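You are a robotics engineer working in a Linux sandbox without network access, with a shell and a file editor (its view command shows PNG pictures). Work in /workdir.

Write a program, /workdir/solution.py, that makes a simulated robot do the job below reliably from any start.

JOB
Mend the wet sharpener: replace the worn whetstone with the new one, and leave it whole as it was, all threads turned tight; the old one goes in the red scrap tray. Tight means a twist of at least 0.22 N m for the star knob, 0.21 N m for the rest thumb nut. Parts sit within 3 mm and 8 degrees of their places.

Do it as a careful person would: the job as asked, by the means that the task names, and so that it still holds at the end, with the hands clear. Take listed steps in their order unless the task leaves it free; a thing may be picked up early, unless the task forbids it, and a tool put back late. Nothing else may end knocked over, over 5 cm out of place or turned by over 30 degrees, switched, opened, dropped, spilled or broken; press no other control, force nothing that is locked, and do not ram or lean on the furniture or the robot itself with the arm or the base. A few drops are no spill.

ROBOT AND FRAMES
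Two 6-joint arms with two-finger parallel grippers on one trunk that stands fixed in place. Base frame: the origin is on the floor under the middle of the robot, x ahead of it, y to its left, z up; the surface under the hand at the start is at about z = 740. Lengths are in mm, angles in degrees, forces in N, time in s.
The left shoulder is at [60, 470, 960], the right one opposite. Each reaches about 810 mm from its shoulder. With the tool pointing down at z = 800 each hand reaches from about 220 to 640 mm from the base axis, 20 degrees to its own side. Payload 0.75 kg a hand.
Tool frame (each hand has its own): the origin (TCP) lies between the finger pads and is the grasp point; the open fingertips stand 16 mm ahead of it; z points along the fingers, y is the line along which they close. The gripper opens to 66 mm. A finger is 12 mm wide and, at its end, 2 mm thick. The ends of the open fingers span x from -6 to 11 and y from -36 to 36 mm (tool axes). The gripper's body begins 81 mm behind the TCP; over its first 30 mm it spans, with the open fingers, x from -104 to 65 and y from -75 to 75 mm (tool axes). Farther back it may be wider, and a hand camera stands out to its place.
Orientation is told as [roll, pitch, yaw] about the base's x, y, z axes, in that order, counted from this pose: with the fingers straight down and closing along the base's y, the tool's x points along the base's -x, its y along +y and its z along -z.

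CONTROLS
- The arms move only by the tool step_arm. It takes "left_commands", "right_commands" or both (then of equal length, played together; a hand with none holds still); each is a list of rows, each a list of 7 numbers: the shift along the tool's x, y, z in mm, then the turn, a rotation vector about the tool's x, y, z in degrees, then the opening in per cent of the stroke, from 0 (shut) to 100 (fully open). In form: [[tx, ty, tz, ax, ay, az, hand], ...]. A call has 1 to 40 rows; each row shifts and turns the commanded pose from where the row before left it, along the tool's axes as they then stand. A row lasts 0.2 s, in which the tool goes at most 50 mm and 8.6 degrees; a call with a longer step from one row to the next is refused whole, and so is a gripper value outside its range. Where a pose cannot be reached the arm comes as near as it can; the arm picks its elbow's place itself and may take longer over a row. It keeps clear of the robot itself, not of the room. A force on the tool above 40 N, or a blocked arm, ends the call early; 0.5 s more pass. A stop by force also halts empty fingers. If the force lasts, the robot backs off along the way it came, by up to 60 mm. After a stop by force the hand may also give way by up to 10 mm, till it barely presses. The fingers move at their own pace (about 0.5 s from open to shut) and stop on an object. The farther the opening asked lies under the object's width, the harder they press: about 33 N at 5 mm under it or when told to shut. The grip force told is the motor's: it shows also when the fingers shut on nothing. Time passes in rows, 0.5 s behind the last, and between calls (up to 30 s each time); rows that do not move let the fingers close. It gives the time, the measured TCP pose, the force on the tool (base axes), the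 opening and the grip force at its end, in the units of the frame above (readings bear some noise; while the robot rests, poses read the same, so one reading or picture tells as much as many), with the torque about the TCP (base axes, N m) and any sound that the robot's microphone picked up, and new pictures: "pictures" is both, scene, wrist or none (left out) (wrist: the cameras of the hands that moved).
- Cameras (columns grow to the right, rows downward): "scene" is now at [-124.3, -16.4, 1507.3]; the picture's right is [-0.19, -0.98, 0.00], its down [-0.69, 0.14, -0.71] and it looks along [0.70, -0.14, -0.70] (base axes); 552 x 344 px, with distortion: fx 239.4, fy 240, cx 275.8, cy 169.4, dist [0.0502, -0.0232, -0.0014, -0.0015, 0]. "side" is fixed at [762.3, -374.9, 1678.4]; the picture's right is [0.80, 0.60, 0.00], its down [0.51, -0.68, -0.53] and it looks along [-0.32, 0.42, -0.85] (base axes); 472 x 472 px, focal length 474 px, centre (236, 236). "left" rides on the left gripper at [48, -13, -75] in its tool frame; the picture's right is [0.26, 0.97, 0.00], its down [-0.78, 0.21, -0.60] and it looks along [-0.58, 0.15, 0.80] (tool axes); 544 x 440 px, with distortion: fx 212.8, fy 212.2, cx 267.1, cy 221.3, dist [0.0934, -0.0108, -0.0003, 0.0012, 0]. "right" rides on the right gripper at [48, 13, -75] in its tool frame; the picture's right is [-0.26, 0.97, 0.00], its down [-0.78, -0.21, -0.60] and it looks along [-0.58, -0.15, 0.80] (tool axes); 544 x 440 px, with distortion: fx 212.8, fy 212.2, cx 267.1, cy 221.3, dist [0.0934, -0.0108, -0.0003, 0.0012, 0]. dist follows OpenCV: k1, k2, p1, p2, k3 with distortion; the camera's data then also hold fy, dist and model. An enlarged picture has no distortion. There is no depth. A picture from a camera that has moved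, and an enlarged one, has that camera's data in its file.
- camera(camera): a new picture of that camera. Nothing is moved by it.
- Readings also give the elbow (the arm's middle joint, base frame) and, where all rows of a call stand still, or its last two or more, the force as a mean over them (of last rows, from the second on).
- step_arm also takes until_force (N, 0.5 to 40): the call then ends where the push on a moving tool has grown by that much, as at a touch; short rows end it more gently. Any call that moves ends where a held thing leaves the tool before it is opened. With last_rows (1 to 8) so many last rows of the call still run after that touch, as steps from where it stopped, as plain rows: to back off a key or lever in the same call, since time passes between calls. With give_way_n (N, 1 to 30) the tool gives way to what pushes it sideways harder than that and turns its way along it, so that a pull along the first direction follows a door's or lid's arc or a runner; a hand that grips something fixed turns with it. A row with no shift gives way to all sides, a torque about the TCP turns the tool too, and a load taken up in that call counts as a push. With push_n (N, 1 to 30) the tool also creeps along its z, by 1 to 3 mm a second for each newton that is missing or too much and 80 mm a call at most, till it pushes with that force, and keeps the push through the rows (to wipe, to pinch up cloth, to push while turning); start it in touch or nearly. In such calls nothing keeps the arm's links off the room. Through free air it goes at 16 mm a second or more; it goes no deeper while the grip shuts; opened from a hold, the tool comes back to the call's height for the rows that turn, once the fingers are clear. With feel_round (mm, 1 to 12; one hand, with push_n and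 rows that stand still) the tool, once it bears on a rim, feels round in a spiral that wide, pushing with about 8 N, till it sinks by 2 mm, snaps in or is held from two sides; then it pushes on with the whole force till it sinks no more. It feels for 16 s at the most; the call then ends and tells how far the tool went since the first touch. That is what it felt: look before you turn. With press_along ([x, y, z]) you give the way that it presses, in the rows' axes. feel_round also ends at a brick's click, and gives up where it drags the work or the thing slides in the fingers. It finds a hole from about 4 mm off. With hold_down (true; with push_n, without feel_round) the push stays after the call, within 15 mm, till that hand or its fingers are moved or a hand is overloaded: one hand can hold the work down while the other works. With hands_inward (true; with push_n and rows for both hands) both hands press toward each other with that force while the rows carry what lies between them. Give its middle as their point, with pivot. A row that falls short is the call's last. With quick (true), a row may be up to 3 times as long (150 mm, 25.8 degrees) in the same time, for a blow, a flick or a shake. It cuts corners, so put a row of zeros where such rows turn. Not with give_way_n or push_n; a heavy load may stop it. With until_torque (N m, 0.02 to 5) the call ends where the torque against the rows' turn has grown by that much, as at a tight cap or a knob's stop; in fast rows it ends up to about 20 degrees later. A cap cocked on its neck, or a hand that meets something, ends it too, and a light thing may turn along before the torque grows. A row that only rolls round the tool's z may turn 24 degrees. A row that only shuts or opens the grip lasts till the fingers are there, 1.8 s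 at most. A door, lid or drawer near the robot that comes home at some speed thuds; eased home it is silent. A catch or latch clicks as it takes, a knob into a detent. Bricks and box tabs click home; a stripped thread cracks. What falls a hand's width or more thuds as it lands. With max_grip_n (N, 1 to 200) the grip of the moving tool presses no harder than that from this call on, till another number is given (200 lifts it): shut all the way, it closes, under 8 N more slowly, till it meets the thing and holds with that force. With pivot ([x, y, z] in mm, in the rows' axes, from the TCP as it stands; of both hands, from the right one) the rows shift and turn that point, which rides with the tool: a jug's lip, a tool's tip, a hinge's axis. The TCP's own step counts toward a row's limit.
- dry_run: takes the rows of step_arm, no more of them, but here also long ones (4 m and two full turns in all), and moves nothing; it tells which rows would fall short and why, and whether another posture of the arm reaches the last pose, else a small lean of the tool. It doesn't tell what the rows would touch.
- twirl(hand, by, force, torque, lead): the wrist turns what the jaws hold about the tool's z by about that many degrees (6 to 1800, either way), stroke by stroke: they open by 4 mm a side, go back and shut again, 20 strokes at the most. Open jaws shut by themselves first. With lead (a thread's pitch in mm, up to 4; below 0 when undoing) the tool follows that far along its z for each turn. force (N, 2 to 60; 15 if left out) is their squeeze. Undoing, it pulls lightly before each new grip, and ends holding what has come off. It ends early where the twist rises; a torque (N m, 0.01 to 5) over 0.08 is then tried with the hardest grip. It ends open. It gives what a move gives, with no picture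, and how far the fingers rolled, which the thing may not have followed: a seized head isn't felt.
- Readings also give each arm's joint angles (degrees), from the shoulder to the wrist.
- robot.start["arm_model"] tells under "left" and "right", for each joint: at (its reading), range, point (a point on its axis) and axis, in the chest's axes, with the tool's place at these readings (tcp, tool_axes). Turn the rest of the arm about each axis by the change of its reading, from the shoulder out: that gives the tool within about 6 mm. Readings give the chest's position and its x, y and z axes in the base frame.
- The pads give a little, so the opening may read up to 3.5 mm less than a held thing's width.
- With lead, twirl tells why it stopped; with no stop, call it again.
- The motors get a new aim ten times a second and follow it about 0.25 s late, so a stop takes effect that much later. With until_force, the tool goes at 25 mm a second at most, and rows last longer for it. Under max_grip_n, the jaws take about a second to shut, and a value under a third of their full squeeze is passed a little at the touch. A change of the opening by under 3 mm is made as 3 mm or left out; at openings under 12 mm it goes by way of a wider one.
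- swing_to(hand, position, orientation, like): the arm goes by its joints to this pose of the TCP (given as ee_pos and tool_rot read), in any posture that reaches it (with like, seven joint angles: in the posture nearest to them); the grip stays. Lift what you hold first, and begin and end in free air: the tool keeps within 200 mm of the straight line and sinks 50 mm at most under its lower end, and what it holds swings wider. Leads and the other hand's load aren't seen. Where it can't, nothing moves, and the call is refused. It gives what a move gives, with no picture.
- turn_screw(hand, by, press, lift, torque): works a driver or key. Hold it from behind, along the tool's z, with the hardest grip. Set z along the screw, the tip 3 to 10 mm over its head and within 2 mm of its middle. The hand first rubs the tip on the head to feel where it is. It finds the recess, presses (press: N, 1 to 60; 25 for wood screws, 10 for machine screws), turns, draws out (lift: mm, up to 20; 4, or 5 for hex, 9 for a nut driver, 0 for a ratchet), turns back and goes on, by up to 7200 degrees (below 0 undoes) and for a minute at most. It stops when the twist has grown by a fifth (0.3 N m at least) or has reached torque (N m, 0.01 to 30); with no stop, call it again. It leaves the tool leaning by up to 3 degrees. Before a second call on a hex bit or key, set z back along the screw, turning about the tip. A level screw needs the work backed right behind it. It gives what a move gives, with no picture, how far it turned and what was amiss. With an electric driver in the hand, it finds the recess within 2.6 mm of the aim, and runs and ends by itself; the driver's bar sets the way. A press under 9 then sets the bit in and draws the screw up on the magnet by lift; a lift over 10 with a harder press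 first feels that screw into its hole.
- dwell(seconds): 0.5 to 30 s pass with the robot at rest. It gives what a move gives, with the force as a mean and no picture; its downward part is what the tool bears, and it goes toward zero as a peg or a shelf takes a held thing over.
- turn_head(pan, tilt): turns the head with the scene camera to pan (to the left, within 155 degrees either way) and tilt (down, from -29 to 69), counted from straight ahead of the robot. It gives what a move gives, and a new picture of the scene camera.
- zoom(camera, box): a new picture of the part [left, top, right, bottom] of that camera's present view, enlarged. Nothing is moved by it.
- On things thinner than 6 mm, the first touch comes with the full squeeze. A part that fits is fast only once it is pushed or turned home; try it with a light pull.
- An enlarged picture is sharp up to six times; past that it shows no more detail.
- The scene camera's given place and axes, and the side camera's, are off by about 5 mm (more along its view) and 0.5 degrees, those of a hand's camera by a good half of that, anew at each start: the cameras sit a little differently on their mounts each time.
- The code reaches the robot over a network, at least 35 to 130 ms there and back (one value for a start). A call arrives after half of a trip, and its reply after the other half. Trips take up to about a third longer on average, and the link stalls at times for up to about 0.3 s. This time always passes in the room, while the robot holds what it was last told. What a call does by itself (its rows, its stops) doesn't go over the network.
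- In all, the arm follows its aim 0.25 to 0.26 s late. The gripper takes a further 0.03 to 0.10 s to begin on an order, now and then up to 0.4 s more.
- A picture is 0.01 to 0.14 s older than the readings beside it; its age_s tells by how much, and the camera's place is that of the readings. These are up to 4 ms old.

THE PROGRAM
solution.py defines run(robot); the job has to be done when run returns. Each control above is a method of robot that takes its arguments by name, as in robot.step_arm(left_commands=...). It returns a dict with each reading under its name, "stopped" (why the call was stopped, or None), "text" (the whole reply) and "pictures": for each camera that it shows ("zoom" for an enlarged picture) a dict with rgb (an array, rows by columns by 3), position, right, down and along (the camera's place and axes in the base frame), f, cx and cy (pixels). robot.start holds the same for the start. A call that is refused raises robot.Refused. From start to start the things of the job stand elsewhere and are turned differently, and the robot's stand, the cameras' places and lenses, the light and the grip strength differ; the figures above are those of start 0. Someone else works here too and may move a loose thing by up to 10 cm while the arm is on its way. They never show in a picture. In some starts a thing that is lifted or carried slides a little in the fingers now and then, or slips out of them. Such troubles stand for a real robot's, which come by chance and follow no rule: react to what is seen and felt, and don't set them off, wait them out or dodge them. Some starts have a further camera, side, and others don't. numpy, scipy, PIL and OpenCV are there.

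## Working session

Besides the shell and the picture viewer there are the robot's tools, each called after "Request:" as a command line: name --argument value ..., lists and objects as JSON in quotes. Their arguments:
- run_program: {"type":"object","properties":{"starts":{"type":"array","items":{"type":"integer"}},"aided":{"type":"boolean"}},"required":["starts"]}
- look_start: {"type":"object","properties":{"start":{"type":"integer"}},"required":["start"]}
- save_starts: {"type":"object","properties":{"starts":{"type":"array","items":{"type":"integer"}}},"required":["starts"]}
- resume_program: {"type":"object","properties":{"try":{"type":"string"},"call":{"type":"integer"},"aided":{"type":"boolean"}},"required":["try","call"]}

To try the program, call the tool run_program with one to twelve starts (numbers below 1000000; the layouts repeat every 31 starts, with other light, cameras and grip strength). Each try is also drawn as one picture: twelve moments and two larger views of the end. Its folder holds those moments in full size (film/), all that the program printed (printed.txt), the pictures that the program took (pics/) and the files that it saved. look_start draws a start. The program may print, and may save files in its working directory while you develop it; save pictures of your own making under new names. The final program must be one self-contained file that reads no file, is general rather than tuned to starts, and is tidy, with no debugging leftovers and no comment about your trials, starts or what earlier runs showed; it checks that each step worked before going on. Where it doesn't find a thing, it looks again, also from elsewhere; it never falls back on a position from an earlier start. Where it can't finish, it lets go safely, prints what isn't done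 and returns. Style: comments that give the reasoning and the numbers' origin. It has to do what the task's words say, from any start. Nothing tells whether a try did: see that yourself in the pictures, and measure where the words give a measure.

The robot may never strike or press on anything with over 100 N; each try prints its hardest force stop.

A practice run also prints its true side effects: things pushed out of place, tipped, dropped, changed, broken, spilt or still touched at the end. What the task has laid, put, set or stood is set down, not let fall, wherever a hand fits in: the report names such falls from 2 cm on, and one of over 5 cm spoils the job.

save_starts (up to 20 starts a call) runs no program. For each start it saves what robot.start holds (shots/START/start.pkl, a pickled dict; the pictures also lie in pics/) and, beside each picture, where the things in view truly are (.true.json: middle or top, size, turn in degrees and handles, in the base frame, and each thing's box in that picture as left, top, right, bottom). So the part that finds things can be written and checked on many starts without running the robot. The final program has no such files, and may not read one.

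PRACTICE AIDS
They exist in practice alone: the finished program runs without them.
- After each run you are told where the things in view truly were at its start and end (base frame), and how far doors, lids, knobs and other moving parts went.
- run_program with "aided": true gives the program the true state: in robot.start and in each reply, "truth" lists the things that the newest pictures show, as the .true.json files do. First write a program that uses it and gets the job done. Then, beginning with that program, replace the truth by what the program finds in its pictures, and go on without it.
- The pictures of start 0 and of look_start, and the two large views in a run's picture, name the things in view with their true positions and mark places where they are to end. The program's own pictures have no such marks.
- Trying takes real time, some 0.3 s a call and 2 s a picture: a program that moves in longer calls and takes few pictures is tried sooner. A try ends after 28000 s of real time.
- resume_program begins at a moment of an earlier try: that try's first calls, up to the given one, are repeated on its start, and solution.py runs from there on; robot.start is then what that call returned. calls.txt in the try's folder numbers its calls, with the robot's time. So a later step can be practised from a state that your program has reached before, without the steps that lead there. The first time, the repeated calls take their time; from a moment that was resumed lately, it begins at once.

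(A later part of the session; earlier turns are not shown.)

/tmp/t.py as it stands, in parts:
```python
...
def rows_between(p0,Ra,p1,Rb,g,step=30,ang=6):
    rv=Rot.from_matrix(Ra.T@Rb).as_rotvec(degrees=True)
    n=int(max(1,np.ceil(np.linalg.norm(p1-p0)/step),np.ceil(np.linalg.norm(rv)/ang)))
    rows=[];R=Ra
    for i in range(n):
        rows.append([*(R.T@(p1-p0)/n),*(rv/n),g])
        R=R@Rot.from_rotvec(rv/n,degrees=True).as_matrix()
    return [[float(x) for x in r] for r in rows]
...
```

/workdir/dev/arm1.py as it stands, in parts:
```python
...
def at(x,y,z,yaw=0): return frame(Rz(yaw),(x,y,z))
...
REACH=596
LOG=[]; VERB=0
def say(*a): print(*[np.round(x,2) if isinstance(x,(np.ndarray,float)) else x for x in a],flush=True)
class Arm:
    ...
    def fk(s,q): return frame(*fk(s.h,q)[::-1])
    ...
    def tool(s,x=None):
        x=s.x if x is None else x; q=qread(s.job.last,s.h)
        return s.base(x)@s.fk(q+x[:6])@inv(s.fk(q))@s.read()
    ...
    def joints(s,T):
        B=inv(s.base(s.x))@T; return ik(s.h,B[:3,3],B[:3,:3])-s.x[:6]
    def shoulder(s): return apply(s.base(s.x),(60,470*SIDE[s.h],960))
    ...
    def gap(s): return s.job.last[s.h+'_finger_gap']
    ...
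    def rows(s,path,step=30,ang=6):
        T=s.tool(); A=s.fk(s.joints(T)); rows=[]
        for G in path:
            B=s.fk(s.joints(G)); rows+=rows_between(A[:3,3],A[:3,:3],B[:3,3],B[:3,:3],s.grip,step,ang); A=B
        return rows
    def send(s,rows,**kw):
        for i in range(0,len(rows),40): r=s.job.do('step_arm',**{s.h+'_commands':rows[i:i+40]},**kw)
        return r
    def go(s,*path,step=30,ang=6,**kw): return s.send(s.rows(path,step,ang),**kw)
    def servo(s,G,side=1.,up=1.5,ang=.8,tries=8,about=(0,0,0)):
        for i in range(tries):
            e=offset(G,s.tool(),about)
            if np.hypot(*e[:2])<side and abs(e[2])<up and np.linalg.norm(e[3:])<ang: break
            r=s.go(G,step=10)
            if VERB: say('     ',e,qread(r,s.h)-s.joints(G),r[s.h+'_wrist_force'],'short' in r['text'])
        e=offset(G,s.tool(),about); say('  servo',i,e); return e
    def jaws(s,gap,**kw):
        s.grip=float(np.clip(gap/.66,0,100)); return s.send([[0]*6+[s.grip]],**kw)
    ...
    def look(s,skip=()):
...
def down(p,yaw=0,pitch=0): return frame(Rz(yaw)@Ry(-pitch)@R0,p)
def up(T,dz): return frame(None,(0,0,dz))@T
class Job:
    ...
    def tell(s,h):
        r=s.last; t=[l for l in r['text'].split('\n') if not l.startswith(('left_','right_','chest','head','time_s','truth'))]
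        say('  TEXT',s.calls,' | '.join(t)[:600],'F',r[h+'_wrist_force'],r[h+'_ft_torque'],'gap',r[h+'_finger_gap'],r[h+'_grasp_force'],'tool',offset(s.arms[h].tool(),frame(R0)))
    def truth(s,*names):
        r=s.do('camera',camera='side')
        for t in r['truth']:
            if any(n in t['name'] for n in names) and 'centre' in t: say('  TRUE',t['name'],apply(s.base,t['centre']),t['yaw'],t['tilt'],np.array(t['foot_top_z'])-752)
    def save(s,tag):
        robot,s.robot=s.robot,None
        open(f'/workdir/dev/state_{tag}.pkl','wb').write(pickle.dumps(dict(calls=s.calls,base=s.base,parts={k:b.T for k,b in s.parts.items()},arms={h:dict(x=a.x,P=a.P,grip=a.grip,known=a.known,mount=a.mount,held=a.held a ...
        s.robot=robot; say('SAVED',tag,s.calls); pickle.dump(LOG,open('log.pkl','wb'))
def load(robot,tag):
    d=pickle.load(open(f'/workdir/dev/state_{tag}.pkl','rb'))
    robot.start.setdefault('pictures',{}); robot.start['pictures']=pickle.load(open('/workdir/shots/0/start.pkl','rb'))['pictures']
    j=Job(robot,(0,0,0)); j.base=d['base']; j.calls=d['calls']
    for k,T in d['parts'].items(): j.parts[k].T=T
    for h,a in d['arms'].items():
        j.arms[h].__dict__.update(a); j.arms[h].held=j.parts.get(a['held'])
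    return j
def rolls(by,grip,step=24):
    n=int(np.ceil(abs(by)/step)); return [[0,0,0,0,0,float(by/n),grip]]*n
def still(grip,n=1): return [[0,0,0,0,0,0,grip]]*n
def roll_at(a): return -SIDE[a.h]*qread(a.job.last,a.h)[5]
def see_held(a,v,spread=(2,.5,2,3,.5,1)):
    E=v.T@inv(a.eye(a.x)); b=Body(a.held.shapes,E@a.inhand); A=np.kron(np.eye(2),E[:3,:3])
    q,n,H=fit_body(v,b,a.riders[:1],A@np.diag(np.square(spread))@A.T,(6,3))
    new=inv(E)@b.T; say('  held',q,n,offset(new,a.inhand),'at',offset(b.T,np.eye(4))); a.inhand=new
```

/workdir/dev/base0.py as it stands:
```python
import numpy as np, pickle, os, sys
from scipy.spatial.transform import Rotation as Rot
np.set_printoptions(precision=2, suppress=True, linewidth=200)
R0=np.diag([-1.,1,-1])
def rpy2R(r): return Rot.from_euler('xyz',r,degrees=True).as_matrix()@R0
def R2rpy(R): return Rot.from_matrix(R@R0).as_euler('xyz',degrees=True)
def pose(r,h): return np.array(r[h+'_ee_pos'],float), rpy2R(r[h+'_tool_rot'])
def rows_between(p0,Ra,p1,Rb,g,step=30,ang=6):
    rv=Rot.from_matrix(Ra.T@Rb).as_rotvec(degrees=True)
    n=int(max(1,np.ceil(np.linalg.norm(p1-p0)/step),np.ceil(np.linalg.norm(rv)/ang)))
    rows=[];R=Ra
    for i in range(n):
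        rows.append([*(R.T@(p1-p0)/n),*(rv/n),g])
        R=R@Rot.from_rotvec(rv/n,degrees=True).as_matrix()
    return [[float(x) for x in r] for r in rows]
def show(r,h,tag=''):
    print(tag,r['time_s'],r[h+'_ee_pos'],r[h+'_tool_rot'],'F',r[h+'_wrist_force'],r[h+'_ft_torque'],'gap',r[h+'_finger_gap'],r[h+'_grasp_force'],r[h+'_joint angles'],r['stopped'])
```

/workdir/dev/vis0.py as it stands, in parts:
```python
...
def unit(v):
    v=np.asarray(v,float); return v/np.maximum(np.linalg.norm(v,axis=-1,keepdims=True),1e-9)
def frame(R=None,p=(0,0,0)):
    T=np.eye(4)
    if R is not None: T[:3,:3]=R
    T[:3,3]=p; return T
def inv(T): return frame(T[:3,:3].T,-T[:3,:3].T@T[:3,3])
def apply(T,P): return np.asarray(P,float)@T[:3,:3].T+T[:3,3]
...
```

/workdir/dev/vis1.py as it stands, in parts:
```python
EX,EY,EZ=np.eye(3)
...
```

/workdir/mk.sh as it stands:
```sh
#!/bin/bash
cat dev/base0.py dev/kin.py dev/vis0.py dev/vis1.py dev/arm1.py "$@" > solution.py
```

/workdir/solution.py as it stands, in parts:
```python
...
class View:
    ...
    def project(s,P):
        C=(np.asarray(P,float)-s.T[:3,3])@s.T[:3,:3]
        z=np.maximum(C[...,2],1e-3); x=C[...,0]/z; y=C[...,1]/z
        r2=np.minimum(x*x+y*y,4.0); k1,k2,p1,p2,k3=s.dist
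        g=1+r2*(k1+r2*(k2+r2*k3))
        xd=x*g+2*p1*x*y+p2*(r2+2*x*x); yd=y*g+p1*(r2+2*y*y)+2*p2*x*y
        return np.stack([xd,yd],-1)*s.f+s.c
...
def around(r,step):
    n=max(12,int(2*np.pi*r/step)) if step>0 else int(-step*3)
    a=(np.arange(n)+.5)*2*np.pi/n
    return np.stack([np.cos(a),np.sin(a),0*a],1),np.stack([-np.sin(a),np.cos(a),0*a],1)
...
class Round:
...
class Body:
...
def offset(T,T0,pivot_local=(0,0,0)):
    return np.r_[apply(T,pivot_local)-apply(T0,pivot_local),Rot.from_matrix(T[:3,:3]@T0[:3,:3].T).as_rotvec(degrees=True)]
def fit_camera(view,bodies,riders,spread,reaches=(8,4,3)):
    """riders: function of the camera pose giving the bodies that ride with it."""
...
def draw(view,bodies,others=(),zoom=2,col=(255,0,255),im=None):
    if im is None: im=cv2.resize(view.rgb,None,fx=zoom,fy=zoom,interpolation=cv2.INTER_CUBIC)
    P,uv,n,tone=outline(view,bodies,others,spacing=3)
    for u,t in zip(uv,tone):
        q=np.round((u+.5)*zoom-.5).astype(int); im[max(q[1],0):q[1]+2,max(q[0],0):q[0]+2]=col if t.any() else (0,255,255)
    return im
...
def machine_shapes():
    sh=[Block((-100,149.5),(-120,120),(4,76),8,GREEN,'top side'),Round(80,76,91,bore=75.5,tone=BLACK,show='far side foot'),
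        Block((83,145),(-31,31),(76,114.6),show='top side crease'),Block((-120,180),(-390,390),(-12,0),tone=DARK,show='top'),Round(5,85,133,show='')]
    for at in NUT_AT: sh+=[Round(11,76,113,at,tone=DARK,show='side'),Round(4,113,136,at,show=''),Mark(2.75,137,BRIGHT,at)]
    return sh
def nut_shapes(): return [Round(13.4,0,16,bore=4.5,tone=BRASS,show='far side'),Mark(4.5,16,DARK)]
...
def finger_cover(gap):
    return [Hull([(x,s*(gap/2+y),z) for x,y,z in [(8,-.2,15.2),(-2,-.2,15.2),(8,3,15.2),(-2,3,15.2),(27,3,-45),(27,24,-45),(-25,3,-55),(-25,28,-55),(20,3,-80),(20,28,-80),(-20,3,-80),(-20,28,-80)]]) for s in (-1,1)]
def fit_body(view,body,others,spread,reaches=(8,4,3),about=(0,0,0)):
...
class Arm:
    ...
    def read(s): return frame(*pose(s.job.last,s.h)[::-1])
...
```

```bash
cd /workdir; head -40 runs/014*/printed.txt | sed 's/left joints allow a turn about the tool.s z of//' | cut -c1-250
```

```text
  TEXT 36 : [10.0, -330.0] F [-0.2, 0.8, 1.0] [0.01, 0.04, 0.02] gap 45.1 0.0 tool [-48.63  95.01 137.88   0.51   0.07 156.8 ]
  TEXT 38 : [20.0, -330.0] F [1.0, -1.0, 1.2] [0.06, -0.03, -0.11] gap 27.5 33.0 tool [-47.92  95.08 137.91   0.4    0.03 161.4 ]
  TEXT 39 : [20.0, -320.0] F [1.2, 0.4, 2.4] [0.05, 0.0, -0.08] gap 27.5 33.3 tool [-47.92  94.99 137.91   0.38   0.04 167.5 ]
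  TEXT 40 : [30.0, -310.0] F [0.3, -0.6, 1.0] [-0.03, 0.03, -0.04] gap 27.5 33.2 tool [-48.02  94.89 137.9    0.4   -0.07 173.4 ]
  TEXT 41 : [30.0, -310.0] F [0.3, -0.2, 2.0] [-0.01, 0.01, -0.07] gap 27.5 32.9 tool [-48.03  94.79 138.     0.47  -0.   179.4 ]
  TEXT 42 : [10.0, -330.0] F [0.0, 0.2, -0.3] [-0.05, 0.02, 0.06] gap 45.6 0.1 tool [-47.92  95.29 137.62   0.48  -0.05 156.9 ]
  TRUE rest thumb nut [-47.  95. 130.] -134.0 0 [122. 138.]
  TRUE rest thumb nut [-47. -95. 129.] -90.0 0 [121. 137.]
  TEXT 44 : [10.0, -330.0] F [1.4, -0.5, 0.2] [0.04, -0.03, -0.02] gap 45.4 0.1 tool [-48.31  94.3  137.86   0.52   0.06 156.61]
29.22 65.5
  TEXT 45 : [10.0, -330.0] F [-0.4, 0.1, 0.9] [0.01, -0.03, 0.02] gap 44.6 0.1 tool [-48.02  93.79 138.2    0.26   0.12 156.3 ]
38.19 72.9
  TEXT 46 : [10.0, -330.0] F [0.4, 0.8, 0.0] [0.01, 0.03, 0.02] gap 45.1 0.1 tool [-48.1   95.1  137.7    0.49  -0.07 156.5 ]
47.88 79.9
  TEXT 47 : [10.0, -330.0] F [-0.6, 1.2, 0.3] [-0.02, -0.05, -0.03] gap 44.6 0.1 tool [-48.38  95.5  138.2    0.59  -0.24 156.61]
56.69 87.1
  TEXT 48 : [10.0, -330.0] F [-0.1, -0.5, 0.5] [-0.01, 0.05, 0.04] gap 44.8 0.0 tool [-48.51  94.9  137.78   0.49  -0.07 156.71]
67.31 94.5
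  TEXT 49 : [10.0, -330.0] F [0.8, -0.1, 0.2] [-0.02, 0.03, 0.07] gap 44.8 0.1 tool [-47.51  94.48 137.71   0.26   0.12 156.3 ]
76.34 101.9
  TRUE rest thumb nut [-47.  95. 136.] -31.0 0 [128. 144.]
  TRUE rest thumb nut [-47. -95. 129.] -90.0 0 [121. 137.]
  servo 7 [ 0.47 -1.12 -1.48  0.12 -0.06 -0.04]
  look 62 0.89 308 innov [ 0.21  0.6   0.26 -0.09  0.1  -0.13] left [ 0.16  0.43  0.22 -0.09  0.08 -0.09]
  held 0.85 47 [-0.47  0.03  0.15  1.11 -0.02 -0.  ] at [-47.81  96.98 141.9    0.16   0.29  -0.41]
  TRUE rest thumb nut [-49.  96. 150.] -31.0 1 [142. 159.]
  TRUE rest thumb nut [-47. -95. 129.] -90.0 0 [121. 137.]
SAVED nut5 63
  servo 2 [ 0.43 -0.3  -1.78  0.35  0.3  -0.27]
TEST 0 0 [ 0.21 -0.63 -1.49] [1.7, 1.0, 1.8]
TEST 0 0 [ 0.65 -0.43 -1.97] [0.0, 2.3, 6.7]
  look 71 0.92 313 innov [ 0.4   0.33  0.25 -0.07  0.12 -0.13] left [ 0.28  0.25  0.16 -0.05  0.11 -0.1 ]
  held 0.87 48 [-0.11 -0.03  0.24  0.17 -0.02 -0.  ] at [-49.45  97.55 143.33   0.8    1.01  -0.02]
  servo 2 [ 0.1   0.57 -0.56  0.2   0.37  0.25]
TEST 1.5 0 [ 1.97 -0.6  -1.95] [0.2, 0.1, 3.7]
TEST 1.5 0 [ 1.93 -0.52 -2.35] [-1.8, 2.0, 9.1]
  look 79 0.88 302 innov [ 0.28  0.32  0.3  -0.07  0.08 -0.04] left [ 0.15  0.21  0.16 -0.05  0.06 -0.04]
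  held 0.87 48 [-0.08 -0.01  0.11  0.13 -0.02 -0.  ] at [-47.93  98.14 142.89   0.86   0.97  -0.15]
  servo 7 [-1.2  -0.09 -1.44  0.23  0.2  -0.28]
TEST 0 -2 [ 2.5  -2.95  0.59] [0.9, -0.7, -0.2]
```

```bash
cd /workdir; tail -2 runs/014_start0/calls.txt; sed -i 's/LOG=\[\]; VERB=0/LOG=[]; VERB=0; import time/; s/t=\[l for l in r\[.text.\].split(.\\n.) if not l.startswith((/t=[l for l in r["text"].split("\\n") if "joints allow" not in l and not l.startswith((/' dev/arm1.py
cat > dev/e5.py <<'E'
def run(robot):
    j=load(robot,'nut6'); a=j.arms['left']; b=j.arms['right']; P=j.parts; t=time.time()
    for method in 'AB':
      for dx,dy in ((0,0),(2,2),(-1.5,-1.5),(3,-2)):
        D=at(-47+dx,95+dy,137)@inv(a.inhand); about=a.inhand[:3,3]
        a.go(up(D,14)); a.go(up(D,4),step=1.5); e=a.servo(up(D,4),1,3,about=about,tries=4); t0=j.last['time_s']
        def rep(): say('TEST',method,dx,dy,apply(a.tool(),about)-[-47,95,137],j.last['left_wrist_force'],j.last['time_s']-t0)
        rep()
        if method=='A':
            a.send(still(0,8),push_n=4); rep()
            a.send(rolls(-40,0,8)+rolls(40,0,8),push_n=4); rep()
        else:
            a.send(still(0,8),push_n=6,feel_round=4); rep(); j.tell('left')
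        a.go(up(a.tool(),32),step=4); v=a.look(); see_held(a,v); 
        say('  true',[apply(j.base,t['centre'])-[0,0,8] for t in j.last['truth'] if 'nut' in t['name']][0])
    j.save('nut7'); say(time.time()-t)
E
./mk.sh dev/e5.py
```

```text
114 178.0 s step_arm
115 178.8 s step_arm
```

Request:
resume_program --try "014_start0" --call 115 --aided true

```text
start 0: the program ran to its end; ended at 334 s after 57 calls; force stops 0; side effects: none; picture: runs/015_start0/film.png
truly, at the start (base frame, mm): new whetstone middle [500.0, 325.0, 774.0], turned -90.0 degrees; stone flange middle [415.0, 50.0, 864.0], turned -90.0 degrees; tool rest middle [368.0, 50.0, 874.0], turned -90.0 degrees; drip feeder middle [507.0, 50.0, 891.0], turned -90.0 degrees; star knob middle [415.0, 50.0, 881.0], turned -90.0 degrees; rest thumb nut middle [368.0, 145.0, 881.0], turned -90.0 degrees; rest thumb nut middle [368.0, -45.0, 881.0], turned -90.0 degrees; worn whetstone middle [415.0, 50.0, 847.0], turned -90.0 degrees; red scrap tray top [485.0, -225.0, 756.0], turned 90.0 degrees; wet sharpener middle [440.0, 50.0, 820.0], turned -90.0 degrees; sharpener board middle [445.0, 50.0, 752.0], turned -90.0 degrees; red scrap tray middle [485.0, -225.0, 763.0], turned -90.0 degrees
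truly, at the end (base frame, mm): new whetstone middle [500.0, 325.0, 774.0], turned -90.0 degrees; stone flange middle [415.0, 50.0, 864.0], turned -90.0 degrees; tool rest middle [368.0, 50.0, 874.0], turned -90.0 degrees; drip feeder middle [362.0, 390.0, 788.0], turned -90.0 degrees; star knob middle [415.0, 50.0, 881.0], turned -90.0 degrees; rest thumb nut middle [368.0, 145.0, 888.0], turned -125.0 degrees; rest thumb nut middle [368.0, -45.0, 881.0], turned -90.0 degrees; worn whetstone middle [415.0, 50.0, 847.0], turned -90.0 degrees; red scrap tray top [485.0, -225.0, 756.0], turned 90.0 degrees; wet sharpener middle [440.0, 50.0, 820.0], turned -90.0 degrees; sharpener board middle [445.0, 50.0, 752.0], turned -90.0 degrees; red scrap tray middle [485.0, -225.0, 763.0], turned -90.0 degrees; sharpener leaflet middle [751.0, 140.0, 873.0], turned -100.0 degrees
.36 -1.52  2.06] [-2.0, -0.2, 2.3] 2.2
TEST A 3 -2 [ 3.24 -1.04  2.07] [-1.4, -0.3, 1.9] 4.8
  look 144 0.83 440 innov [-0.4  -0.03 -0.08 -0.04 -0.09  0.04] left [-0.23 -0.   -0.12 -0.02 -0.07  0.04]
  held 0 0 [-0.  0.  0.  0.  0.  0.] at [-46.57  96.9  157.37   1.22   1.19   0.22]
  true [-47.  95. 128.]
  servo 2 [ 0.66  0.23 -0.78 -0.   -0.17  0.15]
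TEST B 0 0 [-0.66 -0.23  4.78] [-1.4, 3.1, -0.3] 0.0
TEST B 0 0 [-6.2  -2.31  1.98] [2.9, 1.6, 5.0] 17.6
  TEXT 149 the left tool went since the first touch: [-7.3, -0.2, 0.0] F [2.9, 1.6, 5.0] [0.0, -0.11, -0.01] gap 0.0 26.0 tool [-53.96  92.37 160.29  -0.15  -0.38  21.04]
  look 151 0.88 418 innov [ 0.48 -0.06  0.08  0.1   0.05 -0.07] left [ 0.22 -0.11  0.14  0.07  0.05 -0.05]
  held 0 0 [-0.  0. -0.  0.  0. -0.] at [-65.06  89.04 157.38   0.69   0.78  -0.52]
  true [-47.  95. 128.]
  servo 3 [ 0.38 -2.05  2.05 -0.37 -0.4  -0.42]
TEST B 2 2 [1.62 4.05 1.95] [0.6, 0.4, -0.1] 0.0
TEST B 2 2 [-5.21  1.03  2.03] [5.8, -2.5, 5.5] 17.4
  TEXT 158 the left tool went since the first touch: [-7.7, -2.1, 0.1] F [5.8, -2.5, 5.5] [0.01, 0.04, 0.08] gap 0.0 25.6 tool [-53.14  95.52 160.32   0.3   -0.91  20.1 ]
  look 160 0.88 399 innov [ 0.12 -0.04  0.01  0.05  0.05 -0.01] left [ 0.08 -0.05  0.07  0.03  0.03 -0.01]
  held 0 0 [-0.  0. -0.  0. -0.  0.] at [-65.54  95.68 157.08   1.27   0.89  -0.31]
  true [-47.  95. 128.]
  servo 1 [-0.69  0.6   0.41  0.19  0.09  0.17]
TEST B -1.5 -1.5 [-0.81 -2.1   3.59] [0.8, -0.5, 1.3] 0.0
TEST B -1.5 -1.5 [-1.24 -4.47  1.76] [3.8, -0.5, 9.2] 17.4
  TEXT 164 the left tool went since the first touch: [-0.7, -2.4, 0.0] F [3.8, -0.5, 9.2] [0.03, 0.07, -0.03] gap 0.0 26.1 tool [-48.98  90.07 160.06   0.25  -0.41  20.35]
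  look 166 0.88 432 innov [ 0.16 -0.33  0.27  0.08  0.08 -0.04] left [ 0.14 -0.21  0.19  0.08  0.06 -0.03]
  held 0 0 [-0.  0. -0. -0.  0.  0.] at [-55.91  93.49 153.97   1.36   1.16   0.38]
  true [-47.  95. 128.]
  servo 1 [-0.26 -0.19 -0.26 -0.11 -0.03  0.26]
TEST B 3 -2 [ 3.26 -1.81  4.26] [-0.2, -0.3, 1.1] 0.0
TEST B 3 -2 [ 1.07 -1.02  1.81] [-5.1, 6.6, 9.4] 17.4
  TEXT 170 the left tool went since the first touch: [-1.8, 0.5, -0.1] F [-5.1, 6.6, 9.4] [0.01, 0.05, -0.03] gap 0.0 25.8 tool [-46.34  93.22 160.11   1.21   0.36  19.85]
  look 172 0.84 439 innov [-0.21 -0.03  0.01  0.07 -0.04 -0.01] left [-0.11 -0.1   0.02  0.05 -0.04 -0.  ]
  held 0 0 [-0.  0.  0.  0. -0.  0.] at [-47.41  93.   153.01   1.73   1.29   0.23]
  true [-47.  95. 128.]
SAVED nut7 172
310.81
```

```bash
cd /workdir; head -32 runs/015*/printed.txt | cut -c1-250
```

```text
  servo 1 [-0.48  0.4  -0.7   0.37  0.19 -0.26]
TEST A 0 0 [ 0.48 -0.4   4.7 ] [-0.1, 0.0, 0.7] 0.0
TEST A 0 0 [ 1.07  0.84 -9.42] [0.6, 3.1, 10.6] 2.2
TEST A 0 0 [ -4.6   -1.26 -10.1 ] [-3.9, 3.8, 4.8] 4.8
  STOPPED 121 stopped in row 9 (left hand): the held thing left the tool; the commanded pose is now the measured one
  look 122 0.89 424 innov [ 0.52 -0.31 -0.18  0.11  0.07 -0.02] left [ 0.19 -0.19  0.03  0.07  0.04 -0.02]
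  held 0 0 [-0. -0.  0. -0.  0. -0.] at [-53.03  95.5  146.89   0.96   1.31  -0.12]
  true [-47.  95. 128.]
  servo 1 [-0.58 -0.18  0.91  0.28  0.22  0.15]
TEST A 2 2 [2.58 2.18 3.09] [1.4, -2.1, 0.5] 0.0
TEST A 2 2 [2.44 2.48 2.01] [-1.5, -0.3, 1.8] 2.2
TEST A 2 2 [3.89 2.19 2.06] [0.8, -1.4, 5.1] 4.9
  look 129 0.85 446 innov [-0.2  -0.14 -0.16 -0.   -0.01  0.01] left [-0.07 -0.05 -0.07 -0.   -0.01  0.01]
  held 0 0 [-0.  0.  0. -0.  0. -0.] at [-46.83 100.56 156.27   0.85   0.83   0.18]
  true [-47.  95. 128.]
  servo 2 [ 0.34 -0.25  0.41 -0.2  -0.13 -0.06]
TEST A -1.5 -1.5 [-1.84 -1.25  3.59] [-2.7, 2.2, -0.7] 0.0
TEST A -1.5 -1.5 [-0.05 -3.24  2.11] [-0.8, 1.5, 5.5] 2.2
TEST A -1.5 -1.5 [ 0.82 -4.5   1.92] [0.1, 0.3, 8.9] 4.9
  look 137 0.85 455 innov [-0.04 -0.47  0.13  0.16  0.01 -0.02] left [-0.01 -0.39  0.14  0.14 -0.   -0.01]
  held 0 0 [-0.  0. -0. -0. -0. -0.] at [-49.92  93.96 155.83   1.08   0.87   0.15]
  true [-47.  95. 128.]
  servo 1 [-0.65 -0.17 -0.56  0.3   0.12  0.14]
TEST A 3 -2 [ 3.65 -1.83  4.56] [-0.1, -0.3, 0.8] 0.0
TEST A 3 -2 [ 3.36 -1.52  2.06] [-2.0, -0.2, 2.3] 2.2
TEST A 3 -2 [ 3.24 -1.04  2.07] [-1.4, -0.3, 1.9] 4.8
  look 144 0.83 440 innov [-0.4  -0.03 -0.08 -0.04 -0.09  0.04] left [-0.23 -0.   -0.12 -0.02 -0.07  0.04]
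  held 0 0 [-0.  0.  0.  0.  0.  0.] at [-46.57  96.9  157.37   1.22   1.19   0.22]
  true [-47.  95. 128.]
  servo 2 [ 0.66  0.23 -0.78 -0.   -0.17  0.15]
TEST B 0 0 [-0.66 -0.23  4.78] [-1.4, 3.1, -0.3] 0.0
TEST B 0 0 [-6.2  -2.31  1.98] [2.9, 1.6, 5.0] 17.6
```

```bash
cd /workdir; cat > dev/t1.py <<'E'
exec(open('solution.py').read().split('def run(')[0])
base=inv(at(415,50,752))
for f in ('011','014','015'):
  for L in pickle.load(open(f'runs/{f}_start0/log.pkl','rb')):
    v=View(L['pic']); v.T=L['T']; 
    tr=[apply(base,t['centre'])-[0,0,8] for t in L['truth'] if 'nut' in t['name'] and t['centre'][1]>100]
    if not tr: continue
    b=Body(nut_shapes(),at(*tr[0])); cover=Body(finger_cover(L['gap']),L['tool'])
    q,n,H=fit_body(v,b,[cover],(3,3,.01,.1,.1,.1)); b2=Body(nut_shapes(),at(*tr[0])); q2,n2,H=fit_body(v,b2,[cover],(3,3,3,.1,.1,.1))
    if n>10: print(f,L['call'],tr[0],'dist',np.linalg.norm(v.T[:3,3]-tr[0]).round(),'fixz',round(q,2),n,b.T[:3,3]-tr[0],'free',b2.T[:3,3]-tr[0])
L=pickle.load(open(f'runs/014_start0/log.pkl','rb'))[0]
v=View(L['pic']); v.T=L['T']; 
sh=dict(feeder=feeder_shapes,nutL=nut_shapes,nutR=nut_shapes,rest=rest_shapes,knob=knob_shapes,flange=flange_shapes,worn=worn_shapes,new=new_shapes,tray=tray_shapes)
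B=[Body(machine_shapes())]+[Body(sh[k](),T if k!=L['held'] else L['tool']@L['inhand']) for k,T in L['parts'].items()]
Image.fromarray(draw(v,B,[Body(finger_cover(L['gap']),L['tool'])],3)[:800]).save('v/a.png')
E
python dev/t1.py
```

```text
011 3 [-47.  95. 121.] dist 229.0 fixz 0.97 28 [-0.17  0.11  0.  ] free [-0.28 -0.13  0.61]
011 5 [-47.  95. 121.] dist 171.0 fixz 0.97 38 [ 0.07  0.27 -0.  ] free [ 0.13  0.37 -0.49]
011 32 [-47.  95. 121.] dist 134.0 fixz 0.93 43 [ 0.09  0.2  -0.  ] free [ 0.2   0.27 -0.31]
011 35 [-47.  95. 121.] dist 105.0 fixz 0.8 48 [0.29 0.25 0.  ] free [-0.13 -0.09  0.74]
011 42 [-47.  95. 125.] dist 105.0 fixz 0.75 46 [ 0.23  0.13 -0.  ] free [-1.25 -1.17  2.52]
014 62 [-49.  96. 142.] dist 108.0 fixz 0.87 48 [ 1.2   0.89 -0.  ] free [ 1.28  0.95 -0.14]
014 71 [-50.  97. 144.] dist 108.0 fixz 0.87 47 [ 0.45 -0.01 -0.  ] free [ 0.7   0.22 -0.48]
014 79 [-49.  97. 144.] dist 107.0 fixz 0.85 46 [ 0.74  0.36 -0.  ] free [ 1.16  0.74 -0.79]
014 93 [-49.  94. 151.] dist 107.0 fixz 0.89 48 [ 0.97  0.59 -0.  ] free [ 1.05  0.66 -0.16]
014 101 [-48.  98. 141.] dist 108.0 fixz 0.85 44 [ 1.61  0.07 -0.  ] free [ 1.91  0.36 -0.58]
014 115 [-49.  98. 152.] dist 108.0 fixz 0.89 47 [ 0.34  0.27 -0.  ] free [ 0.35  0.28 -0.02]
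015 129 [-47.  95. 128.] dist 133.0 fixz 0.8 20 [ 0.24  0.46 -0.  ] free [ 0.45  0.61 -0.01]
015 137 [-47.  95. 128.] dist 135.0 fixz 0.85 11 [ 0.16 -0.8   0.  ] free [ 0.2  -0.78  0.72]
015 144 [-47.  95. 128.] dist 135.0 fixz 0.65 15 [ 0.24  0.07 -0.  ] free [-0.08 -0.44  1.06]
015 172 [-47.  95. 128.] dist 132.0 fixz 1.0 14 [ 0.26 -0.55  0.  ] free [ 0.01 -0.79  1.18]
```

View /workdir/v/a.png

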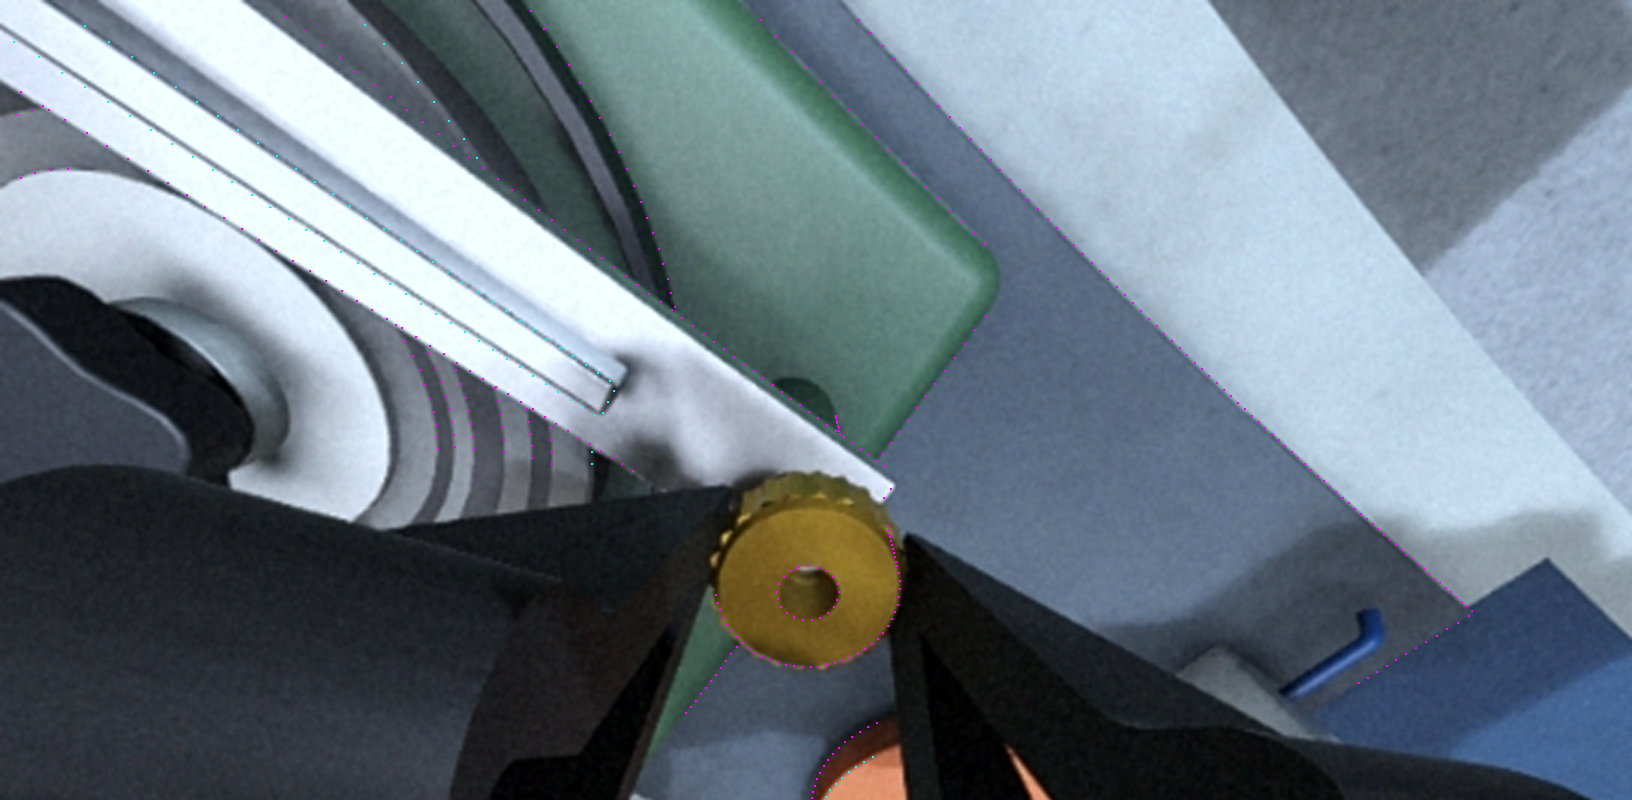

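```bash
cd /workdir; cat > dev/t1.py <<'E'
exec(open('solution.py').read().split('def run(')[0])
base=inv(at(415,50,752))
sh=dict(feeder=feeder_shapes,nutL=nut_shapes,nutR=nut_shapes,rest=rest_shapes,knob=knob_shapes,flange=flange_shapes,worn=worn_shapes,new=new_shapes,tray=tray_shapes)
for drop in ((),('rest',),('rest','feeder','new'),('worn','flange'),('board',),('body',)):
  out=[]
  for L in pickle.load(open(f'runs/014_start0/log.pkl','rb')):
    v=View(L['pic']); v.T=L['T'].copy()
    tr=[apply(base,t['centre'])-[0,0,8] for t in L['truth'] if 'nut' in t['name'] and t['centre'][1]>100]
    M=machine_shapes(); occ=[]
    if 'board' in drop: M.pop(3)
    if 'body' in drop: occ=[Body([M.pop(0)])]
    B=[Body(M)]+[Body(sh[k](),T) for k,T in L['parts'].items() if k!=L['held'] and k not in drop]
    occ+=[Body(sh[k](),T) for k,T in L['parts'].items() if k in drop]
    cover=Body(finger_cover(L['gap']),L['tool'])
    q,n,H=fit_camera(v,B,lambda T:[cover,Body([Round(16,-1,17)],at(*tr[0]))]+occ,(3,3,3,1,1,1),(4,3))
    b2=Body(nut_shapes(),at(*tr[0])); q2,n2,_=fit_body(v,b2,[cover],(3,3,3,.1,.1,.1))
    out.append(np.r_[b2.T[:3,3]-tr[0],offset(v.T,L['T']),n,np.sqrt(np.diag(np.linalg.inv(H)))[:3]])
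  print(drop,np.mean(out,0))
print([ (t['name'],t['centre'],t['box'],t['tilt']) for t in L['truth'] if 'nut' in t['name'] or 'rest' in t['name']], L['pic']['age_s'])
N,_=around(14.3,.5); P=np.vstack([N+[0,0,z] for z in (0,15)])*[14.3,14.3,1]; uv=v.project(apply(b2.T,P)); print(uv.min(0),uv.max(0))
E
python dev/t1.py
```

```text
() [  1.09   0.56  -0.38   0.01   0.03   0.01  -0.01   0.    -0.   306.17   0.34   0.5    0.28]
('rest',) [  0.85   0.76  -0.16  -0.31   0.48   0.21  -0.16  -0.08   0.02 200.17   0.54   0.78   0.47]
('rest', 'feeder', 'new') [  0.82   0.7   -0.07  -0.32   0.36   0.21  -0.11  -0.09   0.04 162.33   0.56   0.91   0.48]
('worn', 'flange') [  0.74   0.63   0.    -0.4    0.4    0.27  -0.17  -0.09   0.01 262.83   0.38   0.57   0.36]
('board',) [  1.2    0.45  -0.27   0.31  -0.09   0.11   0.05   0.12  -0.05 222.67   0.47   0.62   0.31]
('body',) [  1.11   0.05  -0.36   0.28  -0.47  -0.37   0.12   0.05   0.01 283.     0.35   0.51   0.33]Traceback (most recent call last):
  File "/workdir/dev/t1.py", line 19, in <module>
    print([ (t['name'],t['centre'],t['box'],t['tilt']) for t in L['truth'] if 'nut' in t['name'] or 'rest' in t['name']], L['pic']['age_s'])
                                   ~^^^^^^^
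KeyError: 'box'
```

```bash
cd /workdir; cat >> dev/arm1.py <<'E'
def circle(a,r,n=8,sink=0):
    R=a.tool()[:3,:3]; t=np.arange(n+1)*2*np.pi/n; P=np.vstack([[0,0,0],np.stack([r*np.cos(t),r*np.sin(t),-sink*t/t[-1]],1),[0,0,-sink]])
    return [[*map(float,R.T@d),0,0,0,a.grip] for d in np.diff(P,axis=0)]
E
cat > dev/e5.py <<'E'
def run(robot):
    j=load(robot,'nut6'); a=j.arms['left']; b=j.arms['right']; P=j.parts; t=time.time()
    for method in 'AB':
      for dx,dy in ((-1,-1),(3,2),(0,3),(2,-2.5)):
        D=at(-47+dx,95+dy,137)@inv(a.inhand); about=a.inhand[:3,3]
        a.go(up(D,14)); a.go(up(D,4),step=1.5); e=a.servo(up(D,4),1,3,about=about,tries=4); t0=j.last['time_s']
        def rep(): e=apply(a.tool(),about)-[-47,95,137]; say('TEST',method,dx,dy,e,j.last['left_wrist_force'],j.last['time_s']-t0); return e
        e=rep()
        if method=='A':
            for i in range(5):
                a.go(up(a.tool(),-min(e[2]+4,6)),step=2); e0=e; e=rep()
                if e[2]<-5 or (e[2]<1 and j.last['left_wrist_force'][2]>4): break
            for r in (2,3,4,5):
                if e[2]<-5: break
                a.send(circle(a,r,sink=1)); e=rep()
        else:
            a.send(still(0,8),push_n=6,feel_round=4); rep(); j.tell('left')
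        a.go(up(a.tool(),32),step=6); v=a.look(); see_held(a,v); 
        say('  true',[apply(j.base,t['centre'])-[0,0,8] for t in j.last['truth'] if 'nut' in t['name']][0])
        if a.gap()<10: return
    j.save('nut7'); say(time.time()-t)
E
./mk.sh dev/e5.py
```

```text
(no output)
```

Request:
resume_program --try "014_start0" --call 115 --aided true

```text
start 0: the program ran to its end; ended at 326 s after 79 calls; force stops 0; side effects: rest nut is still touched; picture: runs/016_start0/film.png
truly, at the start (base frame, mm): new whetstone middle [500.0, 325.0, 774.0], turned -90.0 degrees; stone flange middle [415.0, 50.0, 864.0], turned -90.0 degrees; tool rest middle [368.0, 50.0, 874.0], turned -90.0 degrees; drip feeder middle [507.0, 50.0, 891.0], turned -90.0 degrees; star knob middle [415.0, 50.0, 881.0], turned -90.0 degrees; rest thumb nut middle [368.0, 145.0, 881.0], turned -90.0 degrees; rest thumb nut middle [368.0, -45.0, 881.0], turned -90.0 degrees; worn whetstone middle [415.0, 50.0, 847.0], turned -90.0 degrees; red scrap tray top [485.0, -225.0, 756.0], turned 90.0 degrees; wet sharpener middle [440.0, 50.0, 820.0], turned -90.0 degrees; sharpener board middle [445.0, 50.0, 752.0], turned -90.0 degrees; red scrap tray middle [485.0, -225.0, 763.0], turned -90.0 degrees
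truly, at the end (base frame, mm): new whetstone middle [500.0, 325.0, 774.0], turned -90.0 degrees; stone flange middle [415.0, 50.0, 864.0], turned -90.0 degrees; tool rest middle [368.0, 50.0, 874.0], turned -90.0 degrees; drip feeder middle [362.0, 390.0, 788.0], turned -90.0 degrees; star knob middle [415.0, 50.0, 881.0], turned -90.0 degrees; rest thumb nut middle [366.0, 147.0, 910.0], turned -25.0 degrees; rest thumb nut middle [368.0, -45.0, 881.0], turned -90.0 degrees; worn whetstone middle [415.0, 50.0, 847.0], turned -90.0 degrees; red scrap tray top [485.0, -225.0, 756.0], turned 90.0 degrees; wet sharpener middle [440.0, 50.0, 820.0], turned -90.0 degrees; sharpener board middle [445.0, 50.0, 752.0], turned -90.0 degrees; red scrap tray middle [485.0, -225.0, 763.0], turned -90.0 degrees; sharpener leaflet middle [751.0, 140.0, 873.0], turned -100.0 degrees
e [-38.  93. 152.]
  servo 1 [-0.15 -0.34 -2.16  0.24  0.21 -0.16]
TEST B 3 2 [3.15 2.34 6.16] [0.9, -0.3, 0.9] 0.0
  STOPPED 174 stopped in row 8 (left hand): it sank and bears again, or is held from two sides; the commanded pose is now the measured one
TEST B 3 2 [ 0.58  0.47 -8.98] [0.7, -1.3, 1.3] 8.4
  TEXT 174 the left tool went since the first touch: [-2.4, -1.6, -8.5] | stopped in row 8 (left hand): it sank and bears again, or is held from two sides; the commanded pose is now the measured one F [0.7, -1.3, 1.3] [0.07, 0.0, 0.04] gap 27.0 32.9 tool [-46.95  95.39 148.8   -0.21  -0.03  20.28]
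  look 176 0.89 318 innov [0.47 0.06 0.28 0.01 0.11 0.02] left [ 0.26 -0.02  0.11  0.02  0.09 -0.02]
  held 0.87 45 [ 0.11  0.06  0.06 -0.08  0.01  0.  ] at [-48.2   97.2  149.69   0.48   0.45   0.32]
  true [-49.  97. 150.]
  servo 3 [-0.9  -0.42  0.42 -0.06 -0.04 -0.07]
TEST B 0 3 [0.9  3.42 3.58] [-1.0, 2.5, -1.5] 0.0
  STOPPED 183 stopped in row 8 (left hand): it sank and bears again, or is held from two sides; the commanded pose is now the measured one
TEST B 0 3 [ 0.68  0.52 -8.92] [1.0, 0.1, 2.4] 9.3
  TEXT 183 the left tool went since the first touch: [-2.7, 0.4, -8.5] | stopped in row 8 (left hand): it sank and bears again, or is held from two sides; the commanded pose is now the measured one F [1.0, 0.1, 2.4] [0.13, -0.06, -0.01] gap 27.0 32.4 tool [-46.91  95.53 148.91  -0.57  -0.46  20.1 ]
  look 185 0.9 324 innov [ 0.01 -0.09  0.23  0.02  0.05 -0.05] left [ 0.09 -0.04  0.1   0.02  0.05 -0.03]
  held 0.88 45 [ 0.07  0.09 -0.19 -0.68  0.03 -0.  ] at [-48.78  97.87 150.1    0.66   0.11   0.17]
  true [-49.  97. 150.]
  servo 3 [ 0.11 -1.67  2.69 -0.45 -0.03  0.06]
TEST B 2 -2.5 [ 1.89 -0.83  1.31] [0.1, -0.6, -0.7] 0.0
  STOPPED 192 stopped in row 8 (left hand): it sank and bears again, or is held from two sides; the commanded pose is now the measured one
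TEST B 2 -2.5 [ 0.43  0.54 -8.69] [1.1, -0.2, 3.5] 9.2
  TEXT 192 the left tool went since the first touch: [-3.1, 2.6, -8.6] | stopped in row 8 (left hand): it sank and bears again, or is held from two sides; the commanded pose is now the measured one F [1.1, -0.2, 3.5] [0.14, -0.04, -0.02] gap 27.0 33.1 tool [-47.05  95.35 148.95  -0.18  -0.5   20.48]
  look 194 0.89 322 innov [ 0.21 -0.06  0.1   0.05  0.03 -0.06] left [ 0.14 -0.08  0.05  0.05  0.03 -0.04]
  held 0.86 43 [-0.09  0.01 -0.04  0.    0.03 -0.  ] at [-48.45  97.71 150.29   1.01   0.01   0.55]
  true [-49.  97. 150.]
SAVED nut7 194
264.9
```

```bash
cd /workdir; head -50 runs/016*/printed.txt | grep -v look | cut -c1-250
```

```text
  servo 1 [-0.37  0.92 -0.09  0.37  0.19 -0.25]
TEST A -1 -1 [-0.63 -1.92  4.09] [0.0, -0.5, -0.2] 0.0
TEST A -1 -1 [-1.41 -1.16 -0.82] [0.6, 1.7, 3.7] 1.5
TEST A -1 -1 [-1.3  -1.4  -0.92] [-0.6, 1.8, 9.1] 2.5
TEST A -1 -1 [-0.96 -1.84 -1.12] [-1.6, 1.9, 9.8] 5.1
TEST A -1 -1 [-0.81 -2.16 -1.21] [-0.6, 1.1, 11.0] 7.7
TEST A -1 -1 [-0.86 -2.35 -1.29] [-1.5, 1.6, 12.9] 10.3
TEST A -1 -1 [ 0.31 -4.22 -1.35] [0.4, 0.2, 11.8] 12.9
  held 0.82 45 [ 0.24  0.11 -0.49 -0.49 -0.06 -0.  ] at [-52.19  96.18 146.81   1.54   1.3    0.12]
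  true [-53.  95. 147.]
  servo 3 [-0.94 -0.51  0.32 -0.19 -0.05 -0.12]
TEST A 3 2 [3.94 2.51 3.68] [-3.0, 2.6, -1.1] 0.0
TEST A 3 2 [ 5.71 -0.46  2.07] [0.6, -0.7, 1.1] 1.4
TEST A 3 2 [ 5.6  -0.36 -0.32] [-1.3, 1.5, 8.3] 2.9
TEST A 3 2 [ 5.8  -0.7  -0.42] [-2.0, 1.2, 9.6] 5.5
TEST A 3 2 [ 6.43 -1.43 -0.52] [-0.2, 0.8, 12.1] 8.1
TEST A 3 2 [ 6.87 -1.79 -0.61] [0.2, -0.4, 11.7] 10.7
TEST A 3 2 [ 7.4  -1.97 -0.72] [0.0, 0.0, 13.5] 13.3
  held 0.83 44 [-0.08 -0.09 -0.01 -0.05 -0.01 -0.  ] at [-45.05  98.24 146.76   0.54   0.85   0.12]
  true [-45.  97. 147.]
  servo 3 [ 1.8   0.23  1.23 -0.13 -0.32 -0.03]
TEST A 0 3 [-1.8   2.77  2.77] [-2.8, 2.4, -1.4] 0.0
TEST A 0 3 [1.15 0.4  1.33] [0.2, -0.6, 0.7] 1.4
TEST A 0 3 [ 1.38  0.31 -2.06] [-1.3, 0.3, 7.2] 2.6
TEST A 0 3 [ 0.67  0.95 -8.96] [0.0, -0.2, -0.8] 5.2
  held 0.86 44 [ 0.13 -0.03  0.01 -0.25 -0.01 -0.  ] at [-48.39  98.58 149.88   1.12   0.83  -0.26]
  true [-49.  98. 150.]
  servo 2 [ 0.02 -0.91  0.    0.08 -0.03 -0.18]
TEST A 2 -2.5 [ 1.98 -1.59  4.  ] [0.8, -0.1, 0.2] 0.0
TEST A 2 -2.5 [ 1.85 -1.7  -0.31] [-0.2, 1.0, 7.9] 1.4
TEST A 2 -2.5 [ 1.96 -1.9  -0.31] [-1.4, 2.5, 8.1] 4.0
TEST A 2 -2.5 [ 2.01 -1.92 -0.3 ] [-0.7, 2.0, 8.8] 6.6
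TEST A 2 -2.5 [ 2.51 -2.58 -0.18] [0.3, 0.8, 11.2] 9.2
TEST A 2 -2.5 [ 3.5  -4.22 -0.08] [2.3, -2.2, 10.5] 11.8
  held 0.88 46 [-0.08 -0.09  0.03  0.22 -0.03 -0.  ] at [-48.3   95.63 148.91   1.32   1.28  -0.15]
  true [-48.  95. 149.]
  servo 3 [ 0.24 -0.14  0.   -0.03  0.1   0.06]
TEST B -1 -1 [-1.24 -0.86  4.  ] [-1.0, 2.3, -1.0] 0.0
TEST B -1 -1 [10.4  -3.87 -0.58] [-3.2, 2.3, 5.2] 9.8
  TEXT 168 the left tool went since the first touch: [9.1, 0.0, -0.2] F [-3.2, 2.3, 5.2] [-0.01, 0.1, -0.03] gap 27.0 32.6 tool [-36.98  91.08 157.27  -0.31   0.25  19.6 ]
  held 0.81 42 [-0.04 -0.04 -0.07  0.16 -0.    0.  ] at [-37.97  93.75 151.15   0.98   0.78   0.01]
  true [-38.  93. 152.]
  servo 1 [-0.15 -0.34 -2.16  0.24  0.21 -0.16]
TEST B 3 2 [3.15 2.34 6.16] [0.9, -0.3, 0.9] 0.0
  STOPPED 174 stopped in row 8 (left hand): it sank and bears again, or is held from two sides; the commanded pose is now the measured one
```

```bash
cd /workdir; cat >> dev/arm1.py <<'E'
def approach(a,G,side=1.,height=1.5,tries=4,about=(0,0,0),rise=14,swing=5,step=2.5):
    out=unit((G[:3,3]-a.shoulder())*[1,1,0]); back=rise*EZ+swing*np.cross(EZ,out)
    B=frame(None,back)@G
    a.go(B)
    a.go(G,step=step); errs=[]
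    for i in range(tries):
        e=offset(G,a.tool(),about); errs.append(e[:3].round(1))
        if np.hypot(*e[:2])<side and abs(e[2])<height and np.linalg.norm(e[3:])<1.2: break
        A,C=a.fk(a.joints(B)),a.fk(a.joints(G))
        a.send(a.rows([B])+still(a.grip)+rows_between(A[:3,3],A[:3,:3],C[:3,3],C[:3,:3],a.grip,step,6))
    e=offset(G,a.tool(),about); say('  approach',*errs,e); return e
E
cat > dev/e6.py <<'E'
def run(robot):
    j=load(robot,'nut7'); a=j.arms['left']; b=j.arms['right']; P=j.parts; t=time.time()
    about=a.inhand[:3,3]
    def rep(): e=apply(a.tool(),about)-[-47,95,137]; say('TEST',e,j.last['left_wrist_force'],j.last['time_s']); return e
    for k in range(4):
        D=at(-46.5,95.5,137)@inv(a.inhand)
        approach(a,up(D,4),.8,2,about=about); rep()
        a.send(still(0,8),push_n=6,feel_round=4); e=rep()
        if k>0 and e[2]<-7: break
        a.go(up(a.tool(),32),step=6)
    a.held=None; a.jaws(48); O=a.grip; P['nutL'].T=at(-47,95,128)
    G=down((-46.8,95.2,142),20); a.go(up(G,8)); approach(a,G,rise=12); j.tell('left')
    a.send(rolls(-160-roll_at(a),O)); j.tell('left'); j.save('nut8')
    for i in range(8):
        a.jaws(0); r0=roll_at(a)
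        r=a.send(rolls(320,0),until_torque=.12); j.tell('left'); say(roll_at(a)-r0)
        if r['stopped']: break
        a.send(still(O)+rolls(-320,O)); a.grip=O
        if i in (0,3): j.truth('nut')
    j.save('nut9')
    for i in range(10):
        r=a.send(rolls(2,0)+still(0,2)); say(roll_at(a),r['left_ft_torque'])
        if abs(r['left_ft_torque'][2])>.4: break
    j.truth('nut'); say(time.time()-t)
E
./mk.sh dev/e6.py
```

```text
(no output)
```

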